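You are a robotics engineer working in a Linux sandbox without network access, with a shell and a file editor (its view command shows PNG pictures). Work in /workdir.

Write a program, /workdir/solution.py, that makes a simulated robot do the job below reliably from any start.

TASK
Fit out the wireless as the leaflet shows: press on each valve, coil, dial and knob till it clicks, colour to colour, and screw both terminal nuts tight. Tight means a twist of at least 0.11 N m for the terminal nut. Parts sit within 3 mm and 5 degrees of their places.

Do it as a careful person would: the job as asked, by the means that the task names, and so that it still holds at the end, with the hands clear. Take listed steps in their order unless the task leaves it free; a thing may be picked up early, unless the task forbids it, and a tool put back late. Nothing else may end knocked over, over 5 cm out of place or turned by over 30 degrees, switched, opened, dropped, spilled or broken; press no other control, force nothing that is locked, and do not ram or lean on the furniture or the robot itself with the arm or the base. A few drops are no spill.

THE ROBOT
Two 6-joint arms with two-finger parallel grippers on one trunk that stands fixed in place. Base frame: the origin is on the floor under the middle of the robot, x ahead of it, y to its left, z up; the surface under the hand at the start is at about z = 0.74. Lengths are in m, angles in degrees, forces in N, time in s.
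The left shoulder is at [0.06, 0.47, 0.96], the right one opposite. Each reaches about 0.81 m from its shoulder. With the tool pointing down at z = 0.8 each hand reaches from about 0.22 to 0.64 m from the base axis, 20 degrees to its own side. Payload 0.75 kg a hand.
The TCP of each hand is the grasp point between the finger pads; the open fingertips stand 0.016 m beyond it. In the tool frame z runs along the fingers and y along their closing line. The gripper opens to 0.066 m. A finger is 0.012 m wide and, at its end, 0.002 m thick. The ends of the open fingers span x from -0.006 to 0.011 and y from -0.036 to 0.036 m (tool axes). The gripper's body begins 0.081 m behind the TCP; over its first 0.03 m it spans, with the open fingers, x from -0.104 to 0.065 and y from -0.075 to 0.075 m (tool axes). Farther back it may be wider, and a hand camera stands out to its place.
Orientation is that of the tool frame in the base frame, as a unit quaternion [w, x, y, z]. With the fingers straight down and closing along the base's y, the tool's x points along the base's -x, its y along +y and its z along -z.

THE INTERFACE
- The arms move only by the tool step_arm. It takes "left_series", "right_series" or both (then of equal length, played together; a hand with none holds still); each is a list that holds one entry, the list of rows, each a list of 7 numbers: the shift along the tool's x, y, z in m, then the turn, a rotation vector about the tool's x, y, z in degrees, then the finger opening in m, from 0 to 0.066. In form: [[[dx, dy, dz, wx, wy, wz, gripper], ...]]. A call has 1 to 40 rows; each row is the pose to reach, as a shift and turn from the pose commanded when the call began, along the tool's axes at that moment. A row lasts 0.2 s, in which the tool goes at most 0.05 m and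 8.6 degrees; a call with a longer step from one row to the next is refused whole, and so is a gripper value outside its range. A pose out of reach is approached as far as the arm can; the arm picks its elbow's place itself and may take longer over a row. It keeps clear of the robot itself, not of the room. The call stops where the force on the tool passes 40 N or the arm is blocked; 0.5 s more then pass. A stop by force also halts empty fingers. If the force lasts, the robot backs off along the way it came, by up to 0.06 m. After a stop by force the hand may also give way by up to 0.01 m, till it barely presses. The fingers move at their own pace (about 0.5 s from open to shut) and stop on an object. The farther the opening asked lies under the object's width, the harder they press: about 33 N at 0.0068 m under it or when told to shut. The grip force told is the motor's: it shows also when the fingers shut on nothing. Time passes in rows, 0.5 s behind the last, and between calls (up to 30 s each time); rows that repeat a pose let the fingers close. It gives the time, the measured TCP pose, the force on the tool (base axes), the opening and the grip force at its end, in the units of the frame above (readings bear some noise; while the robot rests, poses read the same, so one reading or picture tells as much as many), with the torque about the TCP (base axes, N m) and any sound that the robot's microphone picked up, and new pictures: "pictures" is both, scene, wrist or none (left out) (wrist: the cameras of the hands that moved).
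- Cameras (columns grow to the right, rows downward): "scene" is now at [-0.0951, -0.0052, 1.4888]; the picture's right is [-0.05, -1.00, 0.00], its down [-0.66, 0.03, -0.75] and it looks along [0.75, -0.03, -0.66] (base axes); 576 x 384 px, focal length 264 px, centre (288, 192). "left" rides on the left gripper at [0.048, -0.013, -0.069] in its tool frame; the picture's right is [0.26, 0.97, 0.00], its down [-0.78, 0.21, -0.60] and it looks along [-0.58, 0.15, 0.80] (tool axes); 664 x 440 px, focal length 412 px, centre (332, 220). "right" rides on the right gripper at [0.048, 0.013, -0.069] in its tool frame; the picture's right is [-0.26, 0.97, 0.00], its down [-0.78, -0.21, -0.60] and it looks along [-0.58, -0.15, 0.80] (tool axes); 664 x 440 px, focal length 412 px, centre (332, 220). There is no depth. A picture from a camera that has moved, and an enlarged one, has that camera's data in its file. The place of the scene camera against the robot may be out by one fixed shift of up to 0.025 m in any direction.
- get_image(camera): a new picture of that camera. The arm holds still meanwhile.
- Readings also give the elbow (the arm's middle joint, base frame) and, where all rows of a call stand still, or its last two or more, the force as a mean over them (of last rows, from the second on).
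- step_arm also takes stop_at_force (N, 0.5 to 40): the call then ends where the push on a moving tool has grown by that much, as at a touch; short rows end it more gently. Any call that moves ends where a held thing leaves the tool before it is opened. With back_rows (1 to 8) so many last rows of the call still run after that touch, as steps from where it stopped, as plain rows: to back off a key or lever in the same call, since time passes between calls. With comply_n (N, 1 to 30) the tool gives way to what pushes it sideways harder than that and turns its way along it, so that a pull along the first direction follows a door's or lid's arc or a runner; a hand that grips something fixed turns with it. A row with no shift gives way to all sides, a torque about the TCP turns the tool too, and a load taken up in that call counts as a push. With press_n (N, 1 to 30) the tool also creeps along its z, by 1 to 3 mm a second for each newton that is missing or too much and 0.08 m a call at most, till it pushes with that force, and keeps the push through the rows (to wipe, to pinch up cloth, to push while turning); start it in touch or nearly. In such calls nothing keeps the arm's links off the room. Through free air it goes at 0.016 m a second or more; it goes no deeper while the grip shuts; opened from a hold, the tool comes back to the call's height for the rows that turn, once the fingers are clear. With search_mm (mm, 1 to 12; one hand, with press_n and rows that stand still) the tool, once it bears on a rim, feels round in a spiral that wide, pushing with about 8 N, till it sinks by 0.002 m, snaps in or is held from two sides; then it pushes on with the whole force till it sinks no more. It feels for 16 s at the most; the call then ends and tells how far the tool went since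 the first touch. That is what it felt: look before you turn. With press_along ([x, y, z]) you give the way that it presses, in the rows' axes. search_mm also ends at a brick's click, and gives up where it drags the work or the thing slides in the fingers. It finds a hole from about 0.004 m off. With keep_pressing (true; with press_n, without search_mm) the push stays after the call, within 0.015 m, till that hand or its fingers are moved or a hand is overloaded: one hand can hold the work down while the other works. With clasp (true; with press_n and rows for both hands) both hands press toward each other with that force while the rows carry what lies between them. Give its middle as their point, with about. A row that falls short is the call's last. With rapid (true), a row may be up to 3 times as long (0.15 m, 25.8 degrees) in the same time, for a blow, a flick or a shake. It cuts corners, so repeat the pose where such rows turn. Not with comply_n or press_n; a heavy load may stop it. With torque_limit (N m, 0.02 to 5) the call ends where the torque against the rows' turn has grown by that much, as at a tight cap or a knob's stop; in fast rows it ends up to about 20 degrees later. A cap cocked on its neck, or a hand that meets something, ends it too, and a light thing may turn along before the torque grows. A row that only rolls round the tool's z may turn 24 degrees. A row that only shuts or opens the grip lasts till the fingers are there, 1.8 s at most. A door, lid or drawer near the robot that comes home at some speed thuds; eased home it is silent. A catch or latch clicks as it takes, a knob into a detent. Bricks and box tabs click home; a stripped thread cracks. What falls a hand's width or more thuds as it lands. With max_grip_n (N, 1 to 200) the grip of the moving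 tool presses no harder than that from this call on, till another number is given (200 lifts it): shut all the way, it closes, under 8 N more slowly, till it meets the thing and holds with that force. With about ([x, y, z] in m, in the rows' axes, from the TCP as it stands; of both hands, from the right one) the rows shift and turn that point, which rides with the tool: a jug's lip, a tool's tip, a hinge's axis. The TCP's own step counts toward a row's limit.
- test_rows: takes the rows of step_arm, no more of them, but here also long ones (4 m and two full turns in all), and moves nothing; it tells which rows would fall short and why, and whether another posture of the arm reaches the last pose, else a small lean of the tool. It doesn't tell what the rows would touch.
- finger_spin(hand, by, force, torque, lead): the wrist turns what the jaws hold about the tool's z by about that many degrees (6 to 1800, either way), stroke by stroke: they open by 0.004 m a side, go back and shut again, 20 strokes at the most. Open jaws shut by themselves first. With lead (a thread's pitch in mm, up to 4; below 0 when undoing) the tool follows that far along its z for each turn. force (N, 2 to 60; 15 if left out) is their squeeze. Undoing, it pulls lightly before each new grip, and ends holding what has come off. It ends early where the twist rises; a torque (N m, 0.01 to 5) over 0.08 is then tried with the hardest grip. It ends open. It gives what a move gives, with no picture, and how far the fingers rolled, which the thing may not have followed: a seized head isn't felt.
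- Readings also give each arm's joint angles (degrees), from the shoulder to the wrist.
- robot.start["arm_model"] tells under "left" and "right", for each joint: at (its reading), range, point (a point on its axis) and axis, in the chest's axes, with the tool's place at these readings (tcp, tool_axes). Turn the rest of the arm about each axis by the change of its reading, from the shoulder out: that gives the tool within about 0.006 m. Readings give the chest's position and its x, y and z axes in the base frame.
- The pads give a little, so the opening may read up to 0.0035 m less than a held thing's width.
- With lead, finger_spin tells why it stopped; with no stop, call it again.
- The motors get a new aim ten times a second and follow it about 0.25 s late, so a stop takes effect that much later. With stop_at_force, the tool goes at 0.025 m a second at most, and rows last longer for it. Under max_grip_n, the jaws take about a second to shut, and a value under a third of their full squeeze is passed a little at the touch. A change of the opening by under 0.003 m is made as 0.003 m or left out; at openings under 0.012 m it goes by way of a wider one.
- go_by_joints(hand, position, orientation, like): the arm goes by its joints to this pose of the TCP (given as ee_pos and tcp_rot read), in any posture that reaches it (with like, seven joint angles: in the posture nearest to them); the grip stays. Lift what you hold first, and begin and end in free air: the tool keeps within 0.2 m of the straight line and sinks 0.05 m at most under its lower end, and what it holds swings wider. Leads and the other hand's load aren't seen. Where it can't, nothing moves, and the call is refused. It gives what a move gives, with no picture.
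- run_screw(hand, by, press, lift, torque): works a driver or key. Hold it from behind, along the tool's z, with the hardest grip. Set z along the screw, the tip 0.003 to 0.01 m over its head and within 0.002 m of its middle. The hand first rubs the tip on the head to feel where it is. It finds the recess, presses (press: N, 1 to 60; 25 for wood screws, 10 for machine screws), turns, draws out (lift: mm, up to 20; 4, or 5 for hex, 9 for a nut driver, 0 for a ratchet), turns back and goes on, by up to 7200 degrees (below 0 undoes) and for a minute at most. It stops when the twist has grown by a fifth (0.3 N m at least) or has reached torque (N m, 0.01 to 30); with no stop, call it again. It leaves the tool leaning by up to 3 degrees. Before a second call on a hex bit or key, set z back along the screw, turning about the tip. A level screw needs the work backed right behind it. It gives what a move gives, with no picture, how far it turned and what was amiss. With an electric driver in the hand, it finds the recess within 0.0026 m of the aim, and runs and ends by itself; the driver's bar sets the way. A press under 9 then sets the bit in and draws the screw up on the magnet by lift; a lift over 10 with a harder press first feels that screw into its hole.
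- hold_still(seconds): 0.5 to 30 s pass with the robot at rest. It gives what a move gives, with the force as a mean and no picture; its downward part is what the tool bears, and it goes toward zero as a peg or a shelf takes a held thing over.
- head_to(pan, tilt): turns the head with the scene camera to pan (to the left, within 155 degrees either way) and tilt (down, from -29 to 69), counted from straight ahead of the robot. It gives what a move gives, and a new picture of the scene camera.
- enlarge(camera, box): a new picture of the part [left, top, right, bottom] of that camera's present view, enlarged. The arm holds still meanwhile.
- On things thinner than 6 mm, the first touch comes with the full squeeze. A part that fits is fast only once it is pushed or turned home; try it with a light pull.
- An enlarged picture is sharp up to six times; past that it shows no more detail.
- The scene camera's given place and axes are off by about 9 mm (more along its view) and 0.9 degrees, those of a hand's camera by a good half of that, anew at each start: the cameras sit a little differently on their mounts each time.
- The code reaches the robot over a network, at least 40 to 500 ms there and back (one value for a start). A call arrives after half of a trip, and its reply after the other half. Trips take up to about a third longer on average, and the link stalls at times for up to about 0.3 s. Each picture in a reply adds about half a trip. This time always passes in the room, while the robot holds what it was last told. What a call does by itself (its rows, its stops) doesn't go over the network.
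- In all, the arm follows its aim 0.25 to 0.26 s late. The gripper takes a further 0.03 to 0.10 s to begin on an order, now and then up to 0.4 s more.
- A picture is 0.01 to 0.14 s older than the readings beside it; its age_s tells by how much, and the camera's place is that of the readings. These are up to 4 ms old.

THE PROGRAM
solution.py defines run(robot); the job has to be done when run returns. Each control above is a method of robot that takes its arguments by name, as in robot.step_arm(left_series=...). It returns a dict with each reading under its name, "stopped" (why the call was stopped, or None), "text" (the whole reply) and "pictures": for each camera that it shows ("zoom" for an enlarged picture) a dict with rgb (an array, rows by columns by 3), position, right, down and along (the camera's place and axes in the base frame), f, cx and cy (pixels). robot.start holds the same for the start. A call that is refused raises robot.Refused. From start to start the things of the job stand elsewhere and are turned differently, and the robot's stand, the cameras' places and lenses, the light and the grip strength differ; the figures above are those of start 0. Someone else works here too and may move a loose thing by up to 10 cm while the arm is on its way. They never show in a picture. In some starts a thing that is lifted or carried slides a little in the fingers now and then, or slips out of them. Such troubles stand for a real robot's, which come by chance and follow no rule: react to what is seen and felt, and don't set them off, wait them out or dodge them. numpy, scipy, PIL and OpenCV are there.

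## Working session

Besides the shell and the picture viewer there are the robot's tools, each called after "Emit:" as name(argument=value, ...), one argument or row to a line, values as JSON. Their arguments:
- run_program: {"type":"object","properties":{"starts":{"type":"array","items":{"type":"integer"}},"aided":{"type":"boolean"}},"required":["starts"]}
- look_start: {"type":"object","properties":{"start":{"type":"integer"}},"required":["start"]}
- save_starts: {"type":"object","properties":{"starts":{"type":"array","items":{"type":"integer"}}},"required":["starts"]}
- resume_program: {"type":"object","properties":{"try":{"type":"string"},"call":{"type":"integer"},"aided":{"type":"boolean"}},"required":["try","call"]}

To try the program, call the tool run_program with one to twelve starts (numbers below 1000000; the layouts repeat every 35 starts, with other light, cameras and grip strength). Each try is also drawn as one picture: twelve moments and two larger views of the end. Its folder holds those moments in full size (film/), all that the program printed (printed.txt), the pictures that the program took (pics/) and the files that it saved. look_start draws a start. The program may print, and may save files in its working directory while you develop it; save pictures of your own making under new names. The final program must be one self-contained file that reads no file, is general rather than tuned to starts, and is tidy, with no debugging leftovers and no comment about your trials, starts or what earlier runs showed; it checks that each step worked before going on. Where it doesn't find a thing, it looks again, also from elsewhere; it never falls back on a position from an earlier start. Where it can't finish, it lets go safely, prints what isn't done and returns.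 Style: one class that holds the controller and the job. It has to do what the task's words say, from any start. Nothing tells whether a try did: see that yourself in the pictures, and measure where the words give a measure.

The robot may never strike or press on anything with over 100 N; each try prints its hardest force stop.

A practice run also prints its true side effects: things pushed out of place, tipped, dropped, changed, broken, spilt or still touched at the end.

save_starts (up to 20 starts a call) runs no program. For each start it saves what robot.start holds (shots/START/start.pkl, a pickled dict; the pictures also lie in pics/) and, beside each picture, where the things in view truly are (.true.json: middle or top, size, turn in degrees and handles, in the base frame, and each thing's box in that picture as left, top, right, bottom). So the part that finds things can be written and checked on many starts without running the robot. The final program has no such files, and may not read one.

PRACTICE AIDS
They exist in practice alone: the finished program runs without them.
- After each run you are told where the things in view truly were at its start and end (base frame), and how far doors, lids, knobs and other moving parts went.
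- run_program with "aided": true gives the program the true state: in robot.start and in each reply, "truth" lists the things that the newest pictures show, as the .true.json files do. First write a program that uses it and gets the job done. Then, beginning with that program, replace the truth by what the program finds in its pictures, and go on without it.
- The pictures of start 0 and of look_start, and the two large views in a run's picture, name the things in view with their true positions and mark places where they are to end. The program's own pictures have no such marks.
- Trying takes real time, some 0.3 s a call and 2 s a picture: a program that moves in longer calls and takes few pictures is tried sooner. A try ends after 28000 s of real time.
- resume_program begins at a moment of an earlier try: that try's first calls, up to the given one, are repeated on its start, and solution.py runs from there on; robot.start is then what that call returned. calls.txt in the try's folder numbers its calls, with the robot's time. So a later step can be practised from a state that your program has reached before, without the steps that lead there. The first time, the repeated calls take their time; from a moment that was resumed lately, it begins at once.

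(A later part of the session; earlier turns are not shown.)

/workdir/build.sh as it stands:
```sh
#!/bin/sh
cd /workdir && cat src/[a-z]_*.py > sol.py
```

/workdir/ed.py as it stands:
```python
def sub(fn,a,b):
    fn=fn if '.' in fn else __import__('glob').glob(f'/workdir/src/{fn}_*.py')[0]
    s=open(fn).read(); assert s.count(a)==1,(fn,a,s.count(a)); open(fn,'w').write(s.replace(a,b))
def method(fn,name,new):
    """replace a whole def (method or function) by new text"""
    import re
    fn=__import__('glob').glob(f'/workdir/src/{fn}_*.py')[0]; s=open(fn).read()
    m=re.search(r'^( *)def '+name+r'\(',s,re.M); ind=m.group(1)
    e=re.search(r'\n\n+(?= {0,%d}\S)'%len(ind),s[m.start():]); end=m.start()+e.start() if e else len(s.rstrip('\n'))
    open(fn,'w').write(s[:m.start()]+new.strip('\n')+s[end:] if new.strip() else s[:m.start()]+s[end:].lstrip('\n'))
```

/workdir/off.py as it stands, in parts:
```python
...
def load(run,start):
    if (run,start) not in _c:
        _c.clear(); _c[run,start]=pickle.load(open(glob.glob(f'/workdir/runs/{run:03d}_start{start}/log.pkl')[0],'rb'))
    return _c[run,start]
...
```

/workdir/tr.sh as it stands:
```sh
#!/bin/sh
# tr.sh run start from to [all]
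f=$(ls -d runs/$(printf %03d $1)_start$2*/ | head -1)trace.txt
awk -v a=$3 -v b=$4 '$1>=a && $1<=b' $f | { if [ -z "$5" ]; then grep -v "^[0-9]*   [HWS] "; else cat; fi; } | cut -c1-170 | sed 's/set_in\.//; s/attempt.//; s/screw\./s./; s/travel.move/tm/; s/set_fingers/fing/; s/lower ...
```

Emit:
resume_program(
  try="027_start0",
  call=528,
  aided=true,
)

```text
start 0: the program ran to its end; ended at 1167 s after 292 calls; force stops 0; side effects: none; picture: runs/028_start0/film.png
truly, at the start (base frame, m): valve wireless middle [0.607, -0.024, 0.776], turned -101.0 degrees; red valve middle [0.58, -0.381, 0.784], turned -117.0 degrees; yellow valve middle [0.651, -0.31, 0.784], turned -99.0 degrees; green valve middle [0.545, -0.313, 0.784], turned -96.0 degrees; blue valve middle [0.641, -0.389, 0.784], turned -86.0 degrees; orange coil middle [0.734, 0.227, 0.777], turned -100.0 degrees; purple coil middle [0.65, 0.253, 0.77], turned -106.0 degrees; large brown dial middle [0.545, 0.237, 0.752], turned -60.0 degrees; large brown dial middle [0.568, 0.374, 0.752], turned -85.0 degrees; small cream knob middle [0.362, -0.176, 0.749], turned -101.0 degrees; small cream knob middle [0.412, -0.246, 0.749], turned -96.0 degrees; small cream knob middle [0.481, -0.311, 0.749], turned -79.0 degrees; small cream knob middle [0.386, 0.116, 0.749], turned -111.0 degrees; terminal nut middle [0.414, 0.213, 0.748], turned -51.0 degrees; terminal nut middle [0.344, 0.253, 0.748], turned -58.0 degrees
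truly, at the end (base frame, m): valve wireless middle [0.602, -0.027, 0.776], turned -100.0 degrees; red valve middle [0.669, -0.003, 0.84], turned -99.0 degrees; yellow valve middle [0.659, -0.06, 0.84], turned -50.0 degrees; green valve middle [0.649, -0.118, 0.84], turned -82.0 degrees; blue valve middle [0.639, -0.175, 0.84], turned -67.0 degrees; orange coil middle [0.689, 0.108, 0.833], turned -100.0 degrees; purple coil middle [0.68, 0.057, 0.826], turned -100.0 degrees; large brown dial middle [0.577, 0.108, 0.809], turned -63.0 degrees; large brown dial middle [0.563, 0.026, 0.809], turned -109.0 degrees; small cream knob middle [0.598, -0.108, 0.806], turned -101.0 degrees; small cream knob middle [0.588, -0.166, 0.806], turned -97.0 degrees; small cream knob middle [0.608, -0.051, 0.806], turned -56.0 degrees; small cream knob middle [0.618, 0.006, 0.806], turned -103.0 degrees; terminal nut middle [0.533, -0.075, 0.808], turned -6.0 degrees; terminal nut middle [0.52, -0.149, 0.808], turned -110.0 degrees
538 before [-0.   1.  12.6]
539 STOP [] stopped in row 3 (left hand): it sank and bears again, or is held from two sides; the commanded pose
539 dt 5.5 t joints allow a turn about the tool's z of: [230.0, -120.0] | the left tool went since the first touch: [0.0003, 0.0011, -0.0089] | chest position: [0.0, -0.0, 0.9602] | chest axes: [[1.0, 0.0, 0.0002], [0.0, 1.0, 0.0], [-0.0002, 0.0, 1.0]] | head pan, tilt: [-0.1, 4
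542 after [ 0.5 -0.2  1. ] [-7.6, 6.8, 1.1] tilt 2.6
549 before [ 2.1 -0.5 13.6]
550 STOP [] stopped in row 3 (left hand): it sank and bears again, or is held from two sides; the commanded pose
550 dt 5.600000000000023 t joints allow a turn about the tool's z of: [230.0, -110.0] | the left tool went since the first touch: [0.0001, 0.0, -0.0092] | chest position: [0.0, -0.0, 0.9602] | chest axes: [[1.0, 0.0, 0.0001], [0.0, 1.0, 0.0], [-0.0001, 0.0, 1.0]] | head pan, tilt: [-0.1, 48.0
553 after [ 0.2 -0.2  1.5] [-1.7, 2.1, 1.7] tilt 3.7
560 before [-1.6  1.8 13.2]
561 STOP [] stopped in row 3 (left hand): it sank and bears again, or is held from two sides; the commanded pose
561 dt 13.700000000000045 ft joints allow a turn about the tool's z of: [260.0, -90.0] | the left tool went since the first touch: [-0.0008, -0.0004, -0.0026] | chest position: [-0.0002, 0.0002, 0.9602] | chest axes: [[1.0, 0.0, 0.0003], [0.0, 1.0, -0.0002], [-0.0003, 0.0002, 1.0]] | head pan,
564 after [ 0.1 -0.1 -0.1] [-3.3, 1.4, 2.0] tilt 0.1
820 END fitted 14 tight 2 t 1167.4
```

```bash
cd /workdir; ls -d runs/028*; ./tr.sh 28 0 0 2000 | grep "LOOK\|PLAN\|snap\|SHORT" | cut -c1-120
```

```text
runs/028_start0
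531 LOOK [0.3 -0.5 34.4] tilt 1.3 true [0.3 -0.8 34. ] tilt 1
538 LOOK [-0. 1. 12.6] tilt 1.1 true [1.3 0.2 12. ] tilt 1
539 SHORT
542 LOOK [0.5 -0.2 1. ] tilt 2.6 true [2.3 -0.8 1. ] tilt 3
549 LOOK [2.1 -0.5 13.6] tilt 0.1 true [2.3 -0.8 14. ] tilt 1
553 LOOK [0.2 -0.2 1.5] tilt 3.7 true [2.3 -0.8 0. ] tilt 4
560 LOOK [-1.6 1.8 13.2] tilt 0.6 true [-0.7 2.2 13. ] tilt 1
561 l 3 F [-3.3 1.4 2. ] Tz -0.3 w 0.0189 off [2.1 -0.2 -1.3] tilt 3.0 snap
564 LOOK [0.1 -0.1 -0.1] tilt 0.1 true [0.3 0.2 0. ] tilt 0
568 PLAN 9 orange coil left lean 51 cost 10 [734.2 224.3 738.7] [690.3 105.8 796. ]
584 LOOK [-3.1 -5.4 38. ] tilt 0.9 true [-1.8 -5. 38. ] tilt 0
589 LOOK [-2.3 -1. 17.4] tilt 0.3 true [-0.8 -1. 17. ] tilt 0
595 LOOK [1.4 -0.4 10.6] tilt 1.4 true [2.2 -1. 10. ] tilt 1
600 LOOK [-1.5 -0.4 17.4] tilt 0.8 true [-0.8 0. 17. ] tilt 0
606 LOOK [0.8 -0. 8.9] tilt 0.8 true [1.2 0. 9. ] tilt 1
611 l press.push 4 F [-0.5 2.1 20.1] Tz 0.28 w 0.0189 off [-0.6 0.7 -0.1] tilt 1.4 snap
615 PLAN 10 red valve right lean 66 cost 7 [584.6 -383.8 738.2] [670.5 -5.3 796. ]
631 LOOK [-4.3 2.1 27.6] tilt 0.2 true [-3.1 2.3 27. ] tilt 0
636 LOOK [-3.4 3. 10.9] tilt 1.4 true [-1.1 2.3 10. ] tilt 1
641 LOOK [0.1 1.1 10.8] tilt 2.1 true [2.9 0.3 9. ] tilt 2
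646 LOOK [2.2 -3.2 13.4] tilt 0.9 true [3.9 -3.7 12. ] tilt 1
652 LOOK [0.9 2.1 11.7] tilt 0.9 true [2.9 1.3 11. ] tilt 1
657 LOOK [0.9 -2.9 18.8] tilt 0.4 true [2.9 -3.7 17. ] tilt 0
664 LOOK [-0.2 0.9 10.8] tilt 2.9 true [2.9 1.3 9. ] tilt 3
669 LOOK [1.7 -2.7 15.4] tilt 0.2 true [2.9 -3.7 15. ] tilt 0
676 LOOK [0.2 0.5 9.6] tilt 1.2 true [1.9 0.3 9. ] tilt 1
681 LOOK [-1. -0.6 19.4] tilt 0.4 true [-0.1 -0.7 19. ] tilt 0
688 LOOK [-1.2 0.4 1.9] tilt 0.3 true [-0.1 -0.7 1. ] tilt 0
692 r press.push 4 F [8.7 7.6 17.3] Tz -0.08 w 0.036 off [-1.5 0.5 0.6] tilt 0.3 snap
697 PLAN 11 yellow valve right lean 45 cost 8 [654.1 -310.1 737.4] [660.3 -62.4 796. ]
713 LOOK [-1.6 0.2 30.1] tilt 0.9 true [-2.1 0.4 30. ] tilt 1
718 LOOK [-0.2 1.2 12.8] tilt 1.0 true [0.9 0.4 12. ] tilt 1
724 LOOK [1.7 -0.7 6.1] tilt 2.5 true [1.9 0.4 4. ] tilt 1
729 r press.push 4 F [-0.5 1.6 25.2] Tz -0.04 w 0.0369 off [0.4 -1.3 1.1] tilt 2.7 snap
733 PLAN 12 green valve right lean 51 cost 2 [544.5 -315.6 739.1] [650.1 -119.7 796. ]
749 LOOK [-3. -1.5 30.9] tilt 0.9 true [-2. -1.5 30. ] tilt 1
754 LOOK [-0.8 -0.2 16.2] tilt 1.1 true [0. -0.5 15. ] tilt 1
760 LOOK [0.1 0.6 10. ] tilt 1.1 true [1. 0.5 9. ] tilt 1
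765 LOOK [0.3 -2.3 16.8] tilt 1.4 true [1. -1.5 16. ] tilt 1
773 LOOK [0.7 -0.4 7.1] tilt 1.0 true [1. 1.5 4. ] tilt 1
778 r press.push 4 F [-5.5 -2.9 24.1] Tz -0.07 w 0.036 off [0.1 -1.6 2.1] tilt 1.1 snap
782 PLAN 13 blue valve right lean 36 cost 1 [642.6 -390.5 738.6] [639.5 -176.6 796. ]
798 LOOK [-2.3 3.8 30.5] tilt 0.6 true [-1.9 3.7 30. ] tilt 1
803 LOOK [-0.3 -0.5 18.7] tilt 0.5 true [0.1 -0.3 18. ] tilt 0
811 LOOK [1.8 -0.5 5.3] tilt 2.9 true [0.1 -0.3 5. ] tilt 1
816 r press.push 4 F [5. 2.2 26.2] Tz 0.11 w 0.0372 off [1.8 -1. 0.2] tilt 2.6 snap
```

```bash
cd /workdir; ./build.sh; python -c "import sol; print('ok')"
sed -n '/def set_in/,/def grip_nut/p' src/h_job.py; ./tr.sh 28 0 631 665 | cut -c1-120 | sed 's/Tz [^ ]* w [^ ]* //'; python - <<'EOF'
from off import *
L={e['n']:e for e in load(28,0)}
for n in (539,550,561): print({k:v for k,v in L[n].items() if k=='stopped' or 'reach' in k or 'went' in k})
EOF
```

```text
ok
    def set_in(self, place, heading, aside):
        """Lower the held part onto its place, aiming aside by that much; tells whether it is seen to have gone on."""
        hand, kind = self.holder, place.kind

        def goal():
            part = self.on_panel(place, kind.meets)
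            return Part(kind, part.t + aside, part.R if kind.flat else heading)

        def lower(height):
            self.nudge(hand, self.in_hand().t, goal().t + height * UP, touch=height < 0.001)
            return self.carrying().t - goal().t

        self.move(hand, self.bring(goal(), 0.02), self.bring(goal(), 0.013), step=0.004)
        lower(min(0.008, (self.carrying().t - goal().t)[2] - 0.002))
        self.look(place)
        off = self.carrying().t - goal().t
        for _ in range(4):
            if off[2] < 0.001 or off[2] < 0.0045 and np.linalg.norm(off[:2]) < 0.0006:
                break
            off = lower(min(0.0035, off[2] - 0.001))
        for height in (-0.0025, -0.0065):
            lower(height)
        self.look(place)
        return (self.carrying().t - goal().t)[2] < -0.0015

    def press(self, place, clicks):
        """Press the held part down as long as it goes; tells whether it was heard to click, after that many earlier clicks."""
        hand = self.holder
        for _ in range(12):
            force, height = self.reply[hand + "_ft_force"][2], (self.carrying().t - self.on_panel(place).t)[2]
            if self.clicks > clicks or force > (35 if height < 0.006 else 11):
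                break
            if self.push(hand, self.carrying().t, 3.0)["stopped"]:
                break
        return self.clicks > clicks

    def fit(self, place):
        """Fetch a part for a place and put it on."""
        for _ in range(3):
            goal = self.take(self.plan(place))
            if goal.t[2] > TABLE + 0.02:
                break
            self.set_down(goal)
        else:
            raise RuntimeError(f"the {place.kind.name} cannot be brought to its place")
        hand, clicks = self.holder, self.clicks
        self.travel(hand, self.bring(goal, place.kind.meets - place.kind.home + 0.026))
        self.watch(place)
        if not self.look(place) and not self.look(place):
            raise RuntimeError(f"the {place.kind.name} and its place are not both to be seen")
        for attempt in range(8):
            aside = turn(2, 2.4 * attempt)[:, 0] * 0.0005 * max(0, attempt - 2)
            if self.set_in(place, goal.R, aside) and (place.kind is NUT or self.press(place, clicks)):
                self.let_go()
                self.fitted.append(place)
                self.park(OTHER[hand])
                return self.park(hand)
        raise RuntimeError(f"the {place.kind.name} does not go onto its place")

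    def grip_nut(self, hand, place, tip, angle):
631 LOOK [-4.3 2.1 27.6] tilt 0.2 true [-3.1 2.3 27. ] tilt 0
632 r move 4 F [-16.9 -11.2 2.1] off [-0.9 -4.2 16.1] tilt 0.9 
633 r ln 5 F [-18.7 -17.7 3.4] off [-2.2 2. 10.6] tilt 0.8 
636 LOOK [-3.4 3. 10.9] tilt 1.4 true [-1.1 2.3 10. ] tilt 1
637 r ln 5 F [-16.8 -10. 4.1] off [-0.6 2.6 9.6] tilt 1.4 
638 r ln 5 F [11.3 6.5 5.9] off [2. 3. 10.1] tilt 1.0 
641 LOOK [0.1 1.1 10.8] tilt 2.1 true [2.9 0.3 9. ] tilt 2
642 r move 8 F [5.4 2.7 3.2] off [-1.1 -3.3 18.2] tilt 0.5 
643 r ln 3 F [-18. -17.7 3.5] off [1.8 -3.1 13.5] tilt 0.9 
646 LOOK [2.2 -3.2 13.4] tilt 0.9 true [3.9 -3.7 12. ] tilt 1
647 r ln 2 F [-17. -19. 4.2] off [2.9 -1.4 11.8] tilt 0.9 
648 r ln 2 F [6.6 6.8 0.5] off [0.8 1.4 11.5] tilt 0.8 
649 r ln 6 F [-8. -6.8 7. ] off [2.2 2.9 11.6] tilt 0.3 
652 LOOK [0.9 2.1 11.7] tilt 0.9 true [2.9 1.3 11. ] tilt 1
653 r move 7 F [3.9 1.6 5.1] off [2.1 -2.2 21. ] tilt 0.1 
654 r ln 3 F [4.3 2. 2.8] off [1.3 -2.3 18.9] tilt 0.3 
657 LOOK [0.9 -2.9 18.8] tilt 0.4 true [2.9 -3.7 17. ] tilt 0
658 r ln 3 F [-19.4 -15.6 3.9] off [0.7 -1.5 12. ] tilt 1.1 
659 r ln 3 F [-8.8 -8.2 5.3] off [-0.3 -0.3 10.9] tilt 1.0 
660 r ln 2 F [-6. -6.3 5.6] off [-0.8 0.7 9.9] tilt 0.9 
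661 r ln 4 F [-18.1 -18.2 6.3] off [1.5 1.7 10.1] tilt 0.5 
664 LOOK [-0.2 0.9 10.8] tilt 2.9 true [2.9 1.3 9. ] tilt 3
665 r move 8 F [-3.5 -3.5 3.5] off [2.6 -1.3 23.3] tilt 0.1 
{'stopped': 'stopped in row 3 (left hand): it sank and bears again, or is held from two sides; the commanded pose is now the measured one', 'left hand out of reach, approached as far as the arm can': 'row 3 (row 3: joint 2 at its end (1 is at the shoulder); short by 0.0 m and 0.0 degrees)', 'the left tool went since the first touch': [0.0003, 0.0011, -0.0089]}
{'stopped': 'stopped in row 3 (left hand): it sank and bears again, or is held from two sides; the commanded pose is now the measured one', 'the left tool went since the first touch': [0.0001, 0.0, -0.0092]}
{'stopped': 'stopped in row 3 (left hand): it sank and bears again, or is held from two sides; the commanded pose is now the measured one', 'the left tool went since the first touch': [-0.0008, -0.0004, -0.0026]}
```

```bash
cd /workdir && ls && cat build.sh && wc -l src/*.py
```

```text
D.pkl
M.pkl
M10.pkl
S.pkl
S10.pkl
V.pkl
__pycache__
ba.py
ba2.py
build.sh
c1.py
core.py
dev.py
dev2.py
dv.py
ed.py
f1.py
f2.py
f3.py
f4.py
geo.py
k1.py
k2.py
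k3.py
k4.py
k5.py
k6.py
k7.py
kin.py
lay.py
lg.py
looks.pkl
mont.py
o1.txt
o2.txt
off.py
p1.py
p2.py
pics
q1.py
q10.py
q2.py
q3.py
q4.py
q5.py
q6.py
q7.py
q8.py
q9.py
r1.py
r2.py
rr.sh
runs
shapes.py
shots
sight.py
sol.py
solution.py
src
start0
t1.py
t10.py
t11.py
t12.py
t13.py
t14.py
t15.py
t2.py
t3.py
t4.py
t5.py
t6.py
t7.py
t8.py
t9.py
tr.sh
v
vis.py
xp.py
#!/bin/sh
cd /workdir && cat src/[a-z]_*.py > sol.py
  189 src/a_arm.py
  149 src/b_vis.py
  210 src/c_shapes.py
  208 src/d_motion.py
  187 src/e_sight.py
   66 src/f_find.py
   77 src/g_plan.py
  264 src/h_job.py
    3 src/z_run.py
 1353 total
```

```bash
cd /workdir && cat src/h_job.py src/z_run.py
```

```text
    # ------------------------------------------------------------ handling the parts

    def bring(self, goal, height=0.0):
        """The posture that has the held part that high over where goal stands."""
        (_, t, R), near = self.in_hand(), self.posture(self.holder)
        if np.linalg.norm(self.carrying().t - goal.t) > 0.05:
            return inverse(self.holder, goal.t + height * UP, goal.R @ R.T, t)
        return inverse(self.holder, goal.t + height * UP, goal.R @ R.T, t, 1.0 if goal.kind.flat else 0.02, near)

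    def take(self, grasp):
        """Pick a part up as planned; gives where it is to go."""
        _, hand, part, lean, heading, goal = grasp
        part = self.inspect(hand, part, heading)
        place = next((place for place in PLACES if np.linalg.norm(self.on_panel(place).t - goal.t) < 0.012), None)
        _, _, _, lean, heading, goal = self.transfer(hand, part, self.grips(hand, part, part, True), goal, self.grips(hand, goal, place))
        kind, (p, R) = part.kind, self.grip_pose(part, lean, heading)
        self.wary[hand] += 4 * (np.abs(LEANS - lean) < 0.1)
        self.opening[hand] = min(WIDEST, kind.width + 0.016)
        self.travel(hand, inverse(hand, p + (kind.pillars[0][2] / 1000 - kind.grip + 0.025) * UP, R))
        self.loose = [other for other in self.loose if other is not part]
        self.move(hand, inverse(hand, p + 0.013 * UP, R, near=self.posture(hand)), step=0.006)
        for height in (0.005, 0.0):
            agree, seen = settle(self.view(hand, self.picture(hand)), part, 3, 5) or (0, None)
            if seen and agree < 0.35:
                raise RuntimeError(f"the {kind.name} is no longer where it was")
            if agree > 0.5:
                part = seen
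            self.nudge(hand, PINCH, self.grip_pose(part, lean, heading)[0] + R @ PINCH + height * UP)
        self.set_fingers(hand, 0.0)
        if abs(self.width(hand) - kind.width) > 0.006:
            raise RuntimeError(f"the {kind.name} is not in the fingers")
        p, R = self.pose(hand)
        upright = R.T @ turn(2, heading - np.pi / 2 * kind.flat)
        pinch = R.T @ (part.t + kind.grip * UP - p) * [1, 0, 1]
        self.holder, self.held = hand, Part(kind, pinch - kind.grip * upright[:, 2], upright)
        self.origin = Part(kind, np.r_[part.t[:2], TABLE], R @ upright)
        self.state[IN_HAND] = 0
        self.loosen()
        self.move(hand, shifted(hand, self.posture(hand), p + 0.02 * UP), step=0.006)
        self.check_grip()
        self.see_held(hand, self.picture(hand))
        return goal

    def loosen(self):
        """Allow for the part having shifted and pivoted between the pads."""
        lever = carried(self.in_hand().t - PINCH)
        self.forget(IN_HAND, lever @ spread([2.5, 0.5, 2.5], [1, 4, 1]) @ lever.T)

    def check_grip(self):
        if self.width(self.holder) < self.held.kind.width - 0.008:
            name, self.holder = self.held.kind.name, None
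            raise RuntimeError(f"the {name} has slipped out")

    def let_go(self):
        """Open the fingers round the held part; gives it as it stands."""
        hand, part = self.holder, self.carrying()
        self.ease(hand)
        self.set_fingers(hand, part.kind.width + 0.009)
        self.holder = None
        return part

    def set_down(self, goal):
        """Stand the held part on the table."""
        hand = self.holder
        self.travel(hand, self.bring(goal, 0.015))
        self.loosen()
        self.see_held(hand, self.picture(hand))
        self.move(hand, self.bring(goal, 0.008), step=0.004)
        for height in (0.003, -0.002):
            self.nudge(hand, self.in_hand().t, goal.t + height * UP, touch=height < 0)
        kind, t, R = self.let_go()
        self.loose.append(Part(kind, np.r_[t[:2], TABLE], turn(2, azimuth(R[:, 0]))))
        self.park(hand)

    def watch(self, place):
        """Bring the free hand to where its camera sees a place from beside the hand that works there."""
        hand, target, pillars = OTHER[self.holder], self.on_panel(place, 0.012).t, self.pillars(place)
        p, R = self.pose(self.holder)
        busy = p + hand_points(self.holder, self.width(self.holder)) @ R.T
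        busy, own, options = np.vstack([busy, busy - 0.02 * UP]), hand_points(hand, WIDEST), []
        for distance, lean, swing in lattice([0.2, 0.25, 0.3], [0.25, 0.5], np.radians(np.arange(-75, 76, 15))):
            at, axes = self.viewpoint(hand, target, distance, lean, azimuth(target - SHOULDER[hand]) + swing)
            points, sight = at + own @ axes.T, np.linspace(target, at + axes @ MOUNT[hand][0], 16)[2:]
            gaps = np.array([cdist(points, busy).min() - 0.03, self.clearance(points, pillars) - 0.02,
                             cdist(sight, busy).min() - 0.005, self.clearance(sight, pillars)])
            cost = (np.maximum(0, 0.02 - gaps) ** 2).sum() / 0.005**2 + 3 * np.cos(azimuth(axes[:, 1]) - azimuth(R[:, 1])) ** 2
            if gaps[:2].min() > 0 and stretch(hand, at, axes) < 0.59:
                options.append((cost + 20 * distance + swing**2 + seed(hand, at, axes)[3] ** 2, at, axes))
        if not options:
            raise RuntimeError("there is no room for the other hand to watch")
        self.opening[hand] = WIDEST
        self.travel(hand, inverse(hand, *min(options, key=lambda option: option[0])[1:]))

    def look(self, place):
        """Look at the wireless and the held part from two or three sides; tells whether both were seen."""
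        self.check_grip()
        self.loosen()
        self.jostle()
        seen = []
        for camera, zoom in ((self.holder, 1.0), (OTHER[self.holder], 1.8), ("scene", 6.0)):
            if camera != "scene" or place.kind.grip > 0.03 or not all(seen[0]):
                picture = self.picture(camera, self.carrying().t + 0.01 * UP, zoom)
                seen.append([self.see_wireless(camera, picture), self.see_held(camera, picture)])
        return all(map(any, zip(*seen)))

    def set_in(self, place, heading, aside):
        """Lower the held part onto its place, aiming aside by that much; tells whether it is seen to have gone on."""
        hand, kind = self.holder, place.kind

        def goal():
            part = self.on_panel(place, kind.meets)
            return Part(kind, part.t + aside, part.R if kind.flat else heading)

        def lower(height):
            self.nudge(hand, self.in_hand().t, goal().t + height * UP, touch=height < 0.001)
            return self.carrying().t - goal().t

        self.move(hand, self.bring(goal(), 0.02), self.bring(goal(), 0.013), step=0.004)
        lower(min(0.008, (self.carrying().t - goal().t)[2] - 0.002))
        self.look(place)
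        off = self.carrying().t - goal().t
        for _ in range(4):
            if off[2] < 0.001 or off[2] < 0.0045 and np.linalg.norm(off[:2]) < 0.0006:
                break
            off = lower(min(0.0035, off[2] - 0.001))
        for height in (-0.0025, -0.0065):
            lower(height)
        self.look(place)
        return (self.carrying().t - goal().t)[2] < -0.0015

    def press(self, place, clicks):
        """Press the held part down as long as it goes; tells whether it was heard to click, after that many earlier clicks."""
        hand = self.holder
        for _ in range(12):
            force, height = self.reply[hand + "_ft_force"][2], (self.carrying().t - self.on_panel(place).t)[2]
            if self.clicks > clicks or force > (35 if height < 0.006 else 11):
                break
            if self.push(hand, self.carrying().t, 3.0)["stopped"]:
                break
        return self.clicks > clicks

    def fit(self, place):
        """Fetch a part for a place and put it on."""
        for _ in range(3):
            goal = self.take(self.plan(place))
            if goal.t[2] > TABLE + 0.02:
                break
            self.set_down(goal)
        else:
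            raise RuntimeError(f"the {place.kind.name} cannot be brought to its place")
        hand, clicks = self.holder, self.clicks
        self.travel(hand, self.bring(goal, place.kind.meets - place.kind.home + 0.026))
        self.watch(place)
        if not self.look(place) and not self.look(place):
            raise RuntimeError(f"the {place.kind.name} and its place are not both to be seen")
        for attempt in range(8):
            aside = turn(2, 2.4 * attempt)[:, 0] * 0.0005 * max(0, attempt - 2)
            if self.set_in(place, goal.R, aside) and (place.kind is NUT or self.press(place, clicks)):
                self.let_go()
                self.fitted.append(place)
                self.park(OTHER[hand])
                return self.park(hand)
        raise RuntimeError(f"the {place.kind.name} does not go onto its place")

    def grip_nut(self, hand, place, tip, angle):
        """Roll the open hand to an angle and shut it on the nut that sits on a post, with the point tip on the nut's axis."""
        self.set_fingers(hand, 0.04)
        self.roll(hand, angle - self.aim[hand][5])
        if abs(angle) < 0.5:
            self.jostle()
            if not self.see_wireless(hand, self.picture(hand)):
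                raise RuntimeError("the wireless is not where it was")
        for _ in range(3):
            (p, R), target = self.pose(hand), self.on_panel(place, 0.016).t
            if np.linalg.norm((p + R @ tip - target) * [1, 1, 0.8]) < 0.002:
                break
            self.nudge(hand, tip, target)
            self.ease(hand)
        self.set_fingers(hand, 0.0)
        if abs(self.width(hand) - NUT.width) > 0.004:
            raise RuntimeError("the terminal nut is not in the fingers")

    def tighten(self, hand):
        """Turn a gripped nut on in small steps; gives the twist that was reached, which includes the wrist's friction."""
        twists = [0.0, 0.0]
        while np.mean(twists[-2:]) < TIGHT and twists[-1] < 1.3 * TIGHT and self.aim[hand][5] < 0.5:
            twists.append(-np.dot(self.roll(hand, 0.05)[hand + "_wrist_torque"], self.pose(hand)[1][:, 2]))
        return max(np.mean(sorted(twists)[-2:]), max(twists) / 1.3)

    def screw(self, place):
        """Turn the nut that sits on a post down till it is tight."""
        nut, tip = self.on_panel(place, 0.016).t, PINCH * [0, 0, 1]
        hand = min(SIDE, key=lambda hand: np.linalg.norm(nut - SHOULDER[hand]))
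        upright = (tool_axes(azimuth(nut - SHOULDER[hand]), lean) for lean in np.arange(0, 0.6, 0.01))
        R = next(R for R in upright if stretch(hand, nut - R @ tip, R) < 0.592)
        self.opening[hand] = 0.044
        self.travel(hand, inverse(hand, nut + 0.04 * UP, R, tip))
        self.jostle()
        if not self.see_wireless(hand, self.picture(hand)):
            raise RuntimeError("the wireless is not where it was")
        self.move(hand, inverse(hand, self.on_panel(place, 0.022).t, R, tip), step=0.004)
        enough = TIGHT
        for _ in range(18):
            self.grip_nut(hand, place, tip, -STROKE / 2)
            if self.roll(hand, STROKE, torque_limit=0.08)["stopped"]:
                self.grip_nut(hand, place, PINCH, -0.3)
                twist = self.tighten(hand)
                if twist >= enough:
                    self.tight.append(place)
                    self.set_fingers(hand, 0.044)
                    return self.park(hand)
                enough = 0.8 * TIGHT if twist > 0.8 * TIGHT else TIGHT
        raise RuntimeError("the terminal nut does not get tight")

    # ------------------------------------------------------------ the job

    def withdraw(self):
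        """Put back what is held, and take both hands away."""
        for hand in SIDE:
            if hand != self.holder and self.opening[hand] == 0:
                self.set_fingers(hand, self.width(hand) + 0.012)
            q, (p, _) = self.posture(hand), self.pose(hand)
            if p[2] < 0.93:
                self.move(hand, shifted(hand, q, np.r_[p[:2], 0.95]), step=0.012)
            if hand != self.holder:
                self.park(hand)
        if self.holder:
            self.check_grip()
            self.set_down(self.origin)

    def prepare(self):
        """Empty the hands, learn the errors of the arms, and find everything."""
        self.withdraw()
        for hand in SIDE:
            if hand not in self.calibrated:
                self.see_fingers(hand)
                self.find_wireless()
                self.calibrate(hand)
        self.survey()
        self.ready = True

    def attempt(self, step, *args):
        """Take a step of the job, starting afresh after each mishap; tells whether it worked."""
        for _ in range(4):
            try:
                if not self.ready:
                    self.prepare()
                step(*args)
                return True
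            except (RuntimeError, self.robot.Refused) as mishap:
                print(f"Mishap: {mishap}.")
                self.ready = False
        return False

    def run(self):
        for place in PLACES:
            self.wary = {hand: 0 * LEANS for hand in SIDE}
            if self.attempt(self.fit, place) and place.kind is NUT:
                self.attempt(self.screw, place)
        self.attempt(self.withdraw)
        undone = [f"a {place.kind.name} is not fitted" for place in PLACES if place not in self.fitted]
        undone += ["a terminal nut is not tight" for place in self.fitted if place.kind is NUT and place not in self.tight]
        print("Not done: " + "; ".join(undone) + "." if undone else "The wireless is fitted out.")

def run(robot):
    Fitter(robot).run()
```

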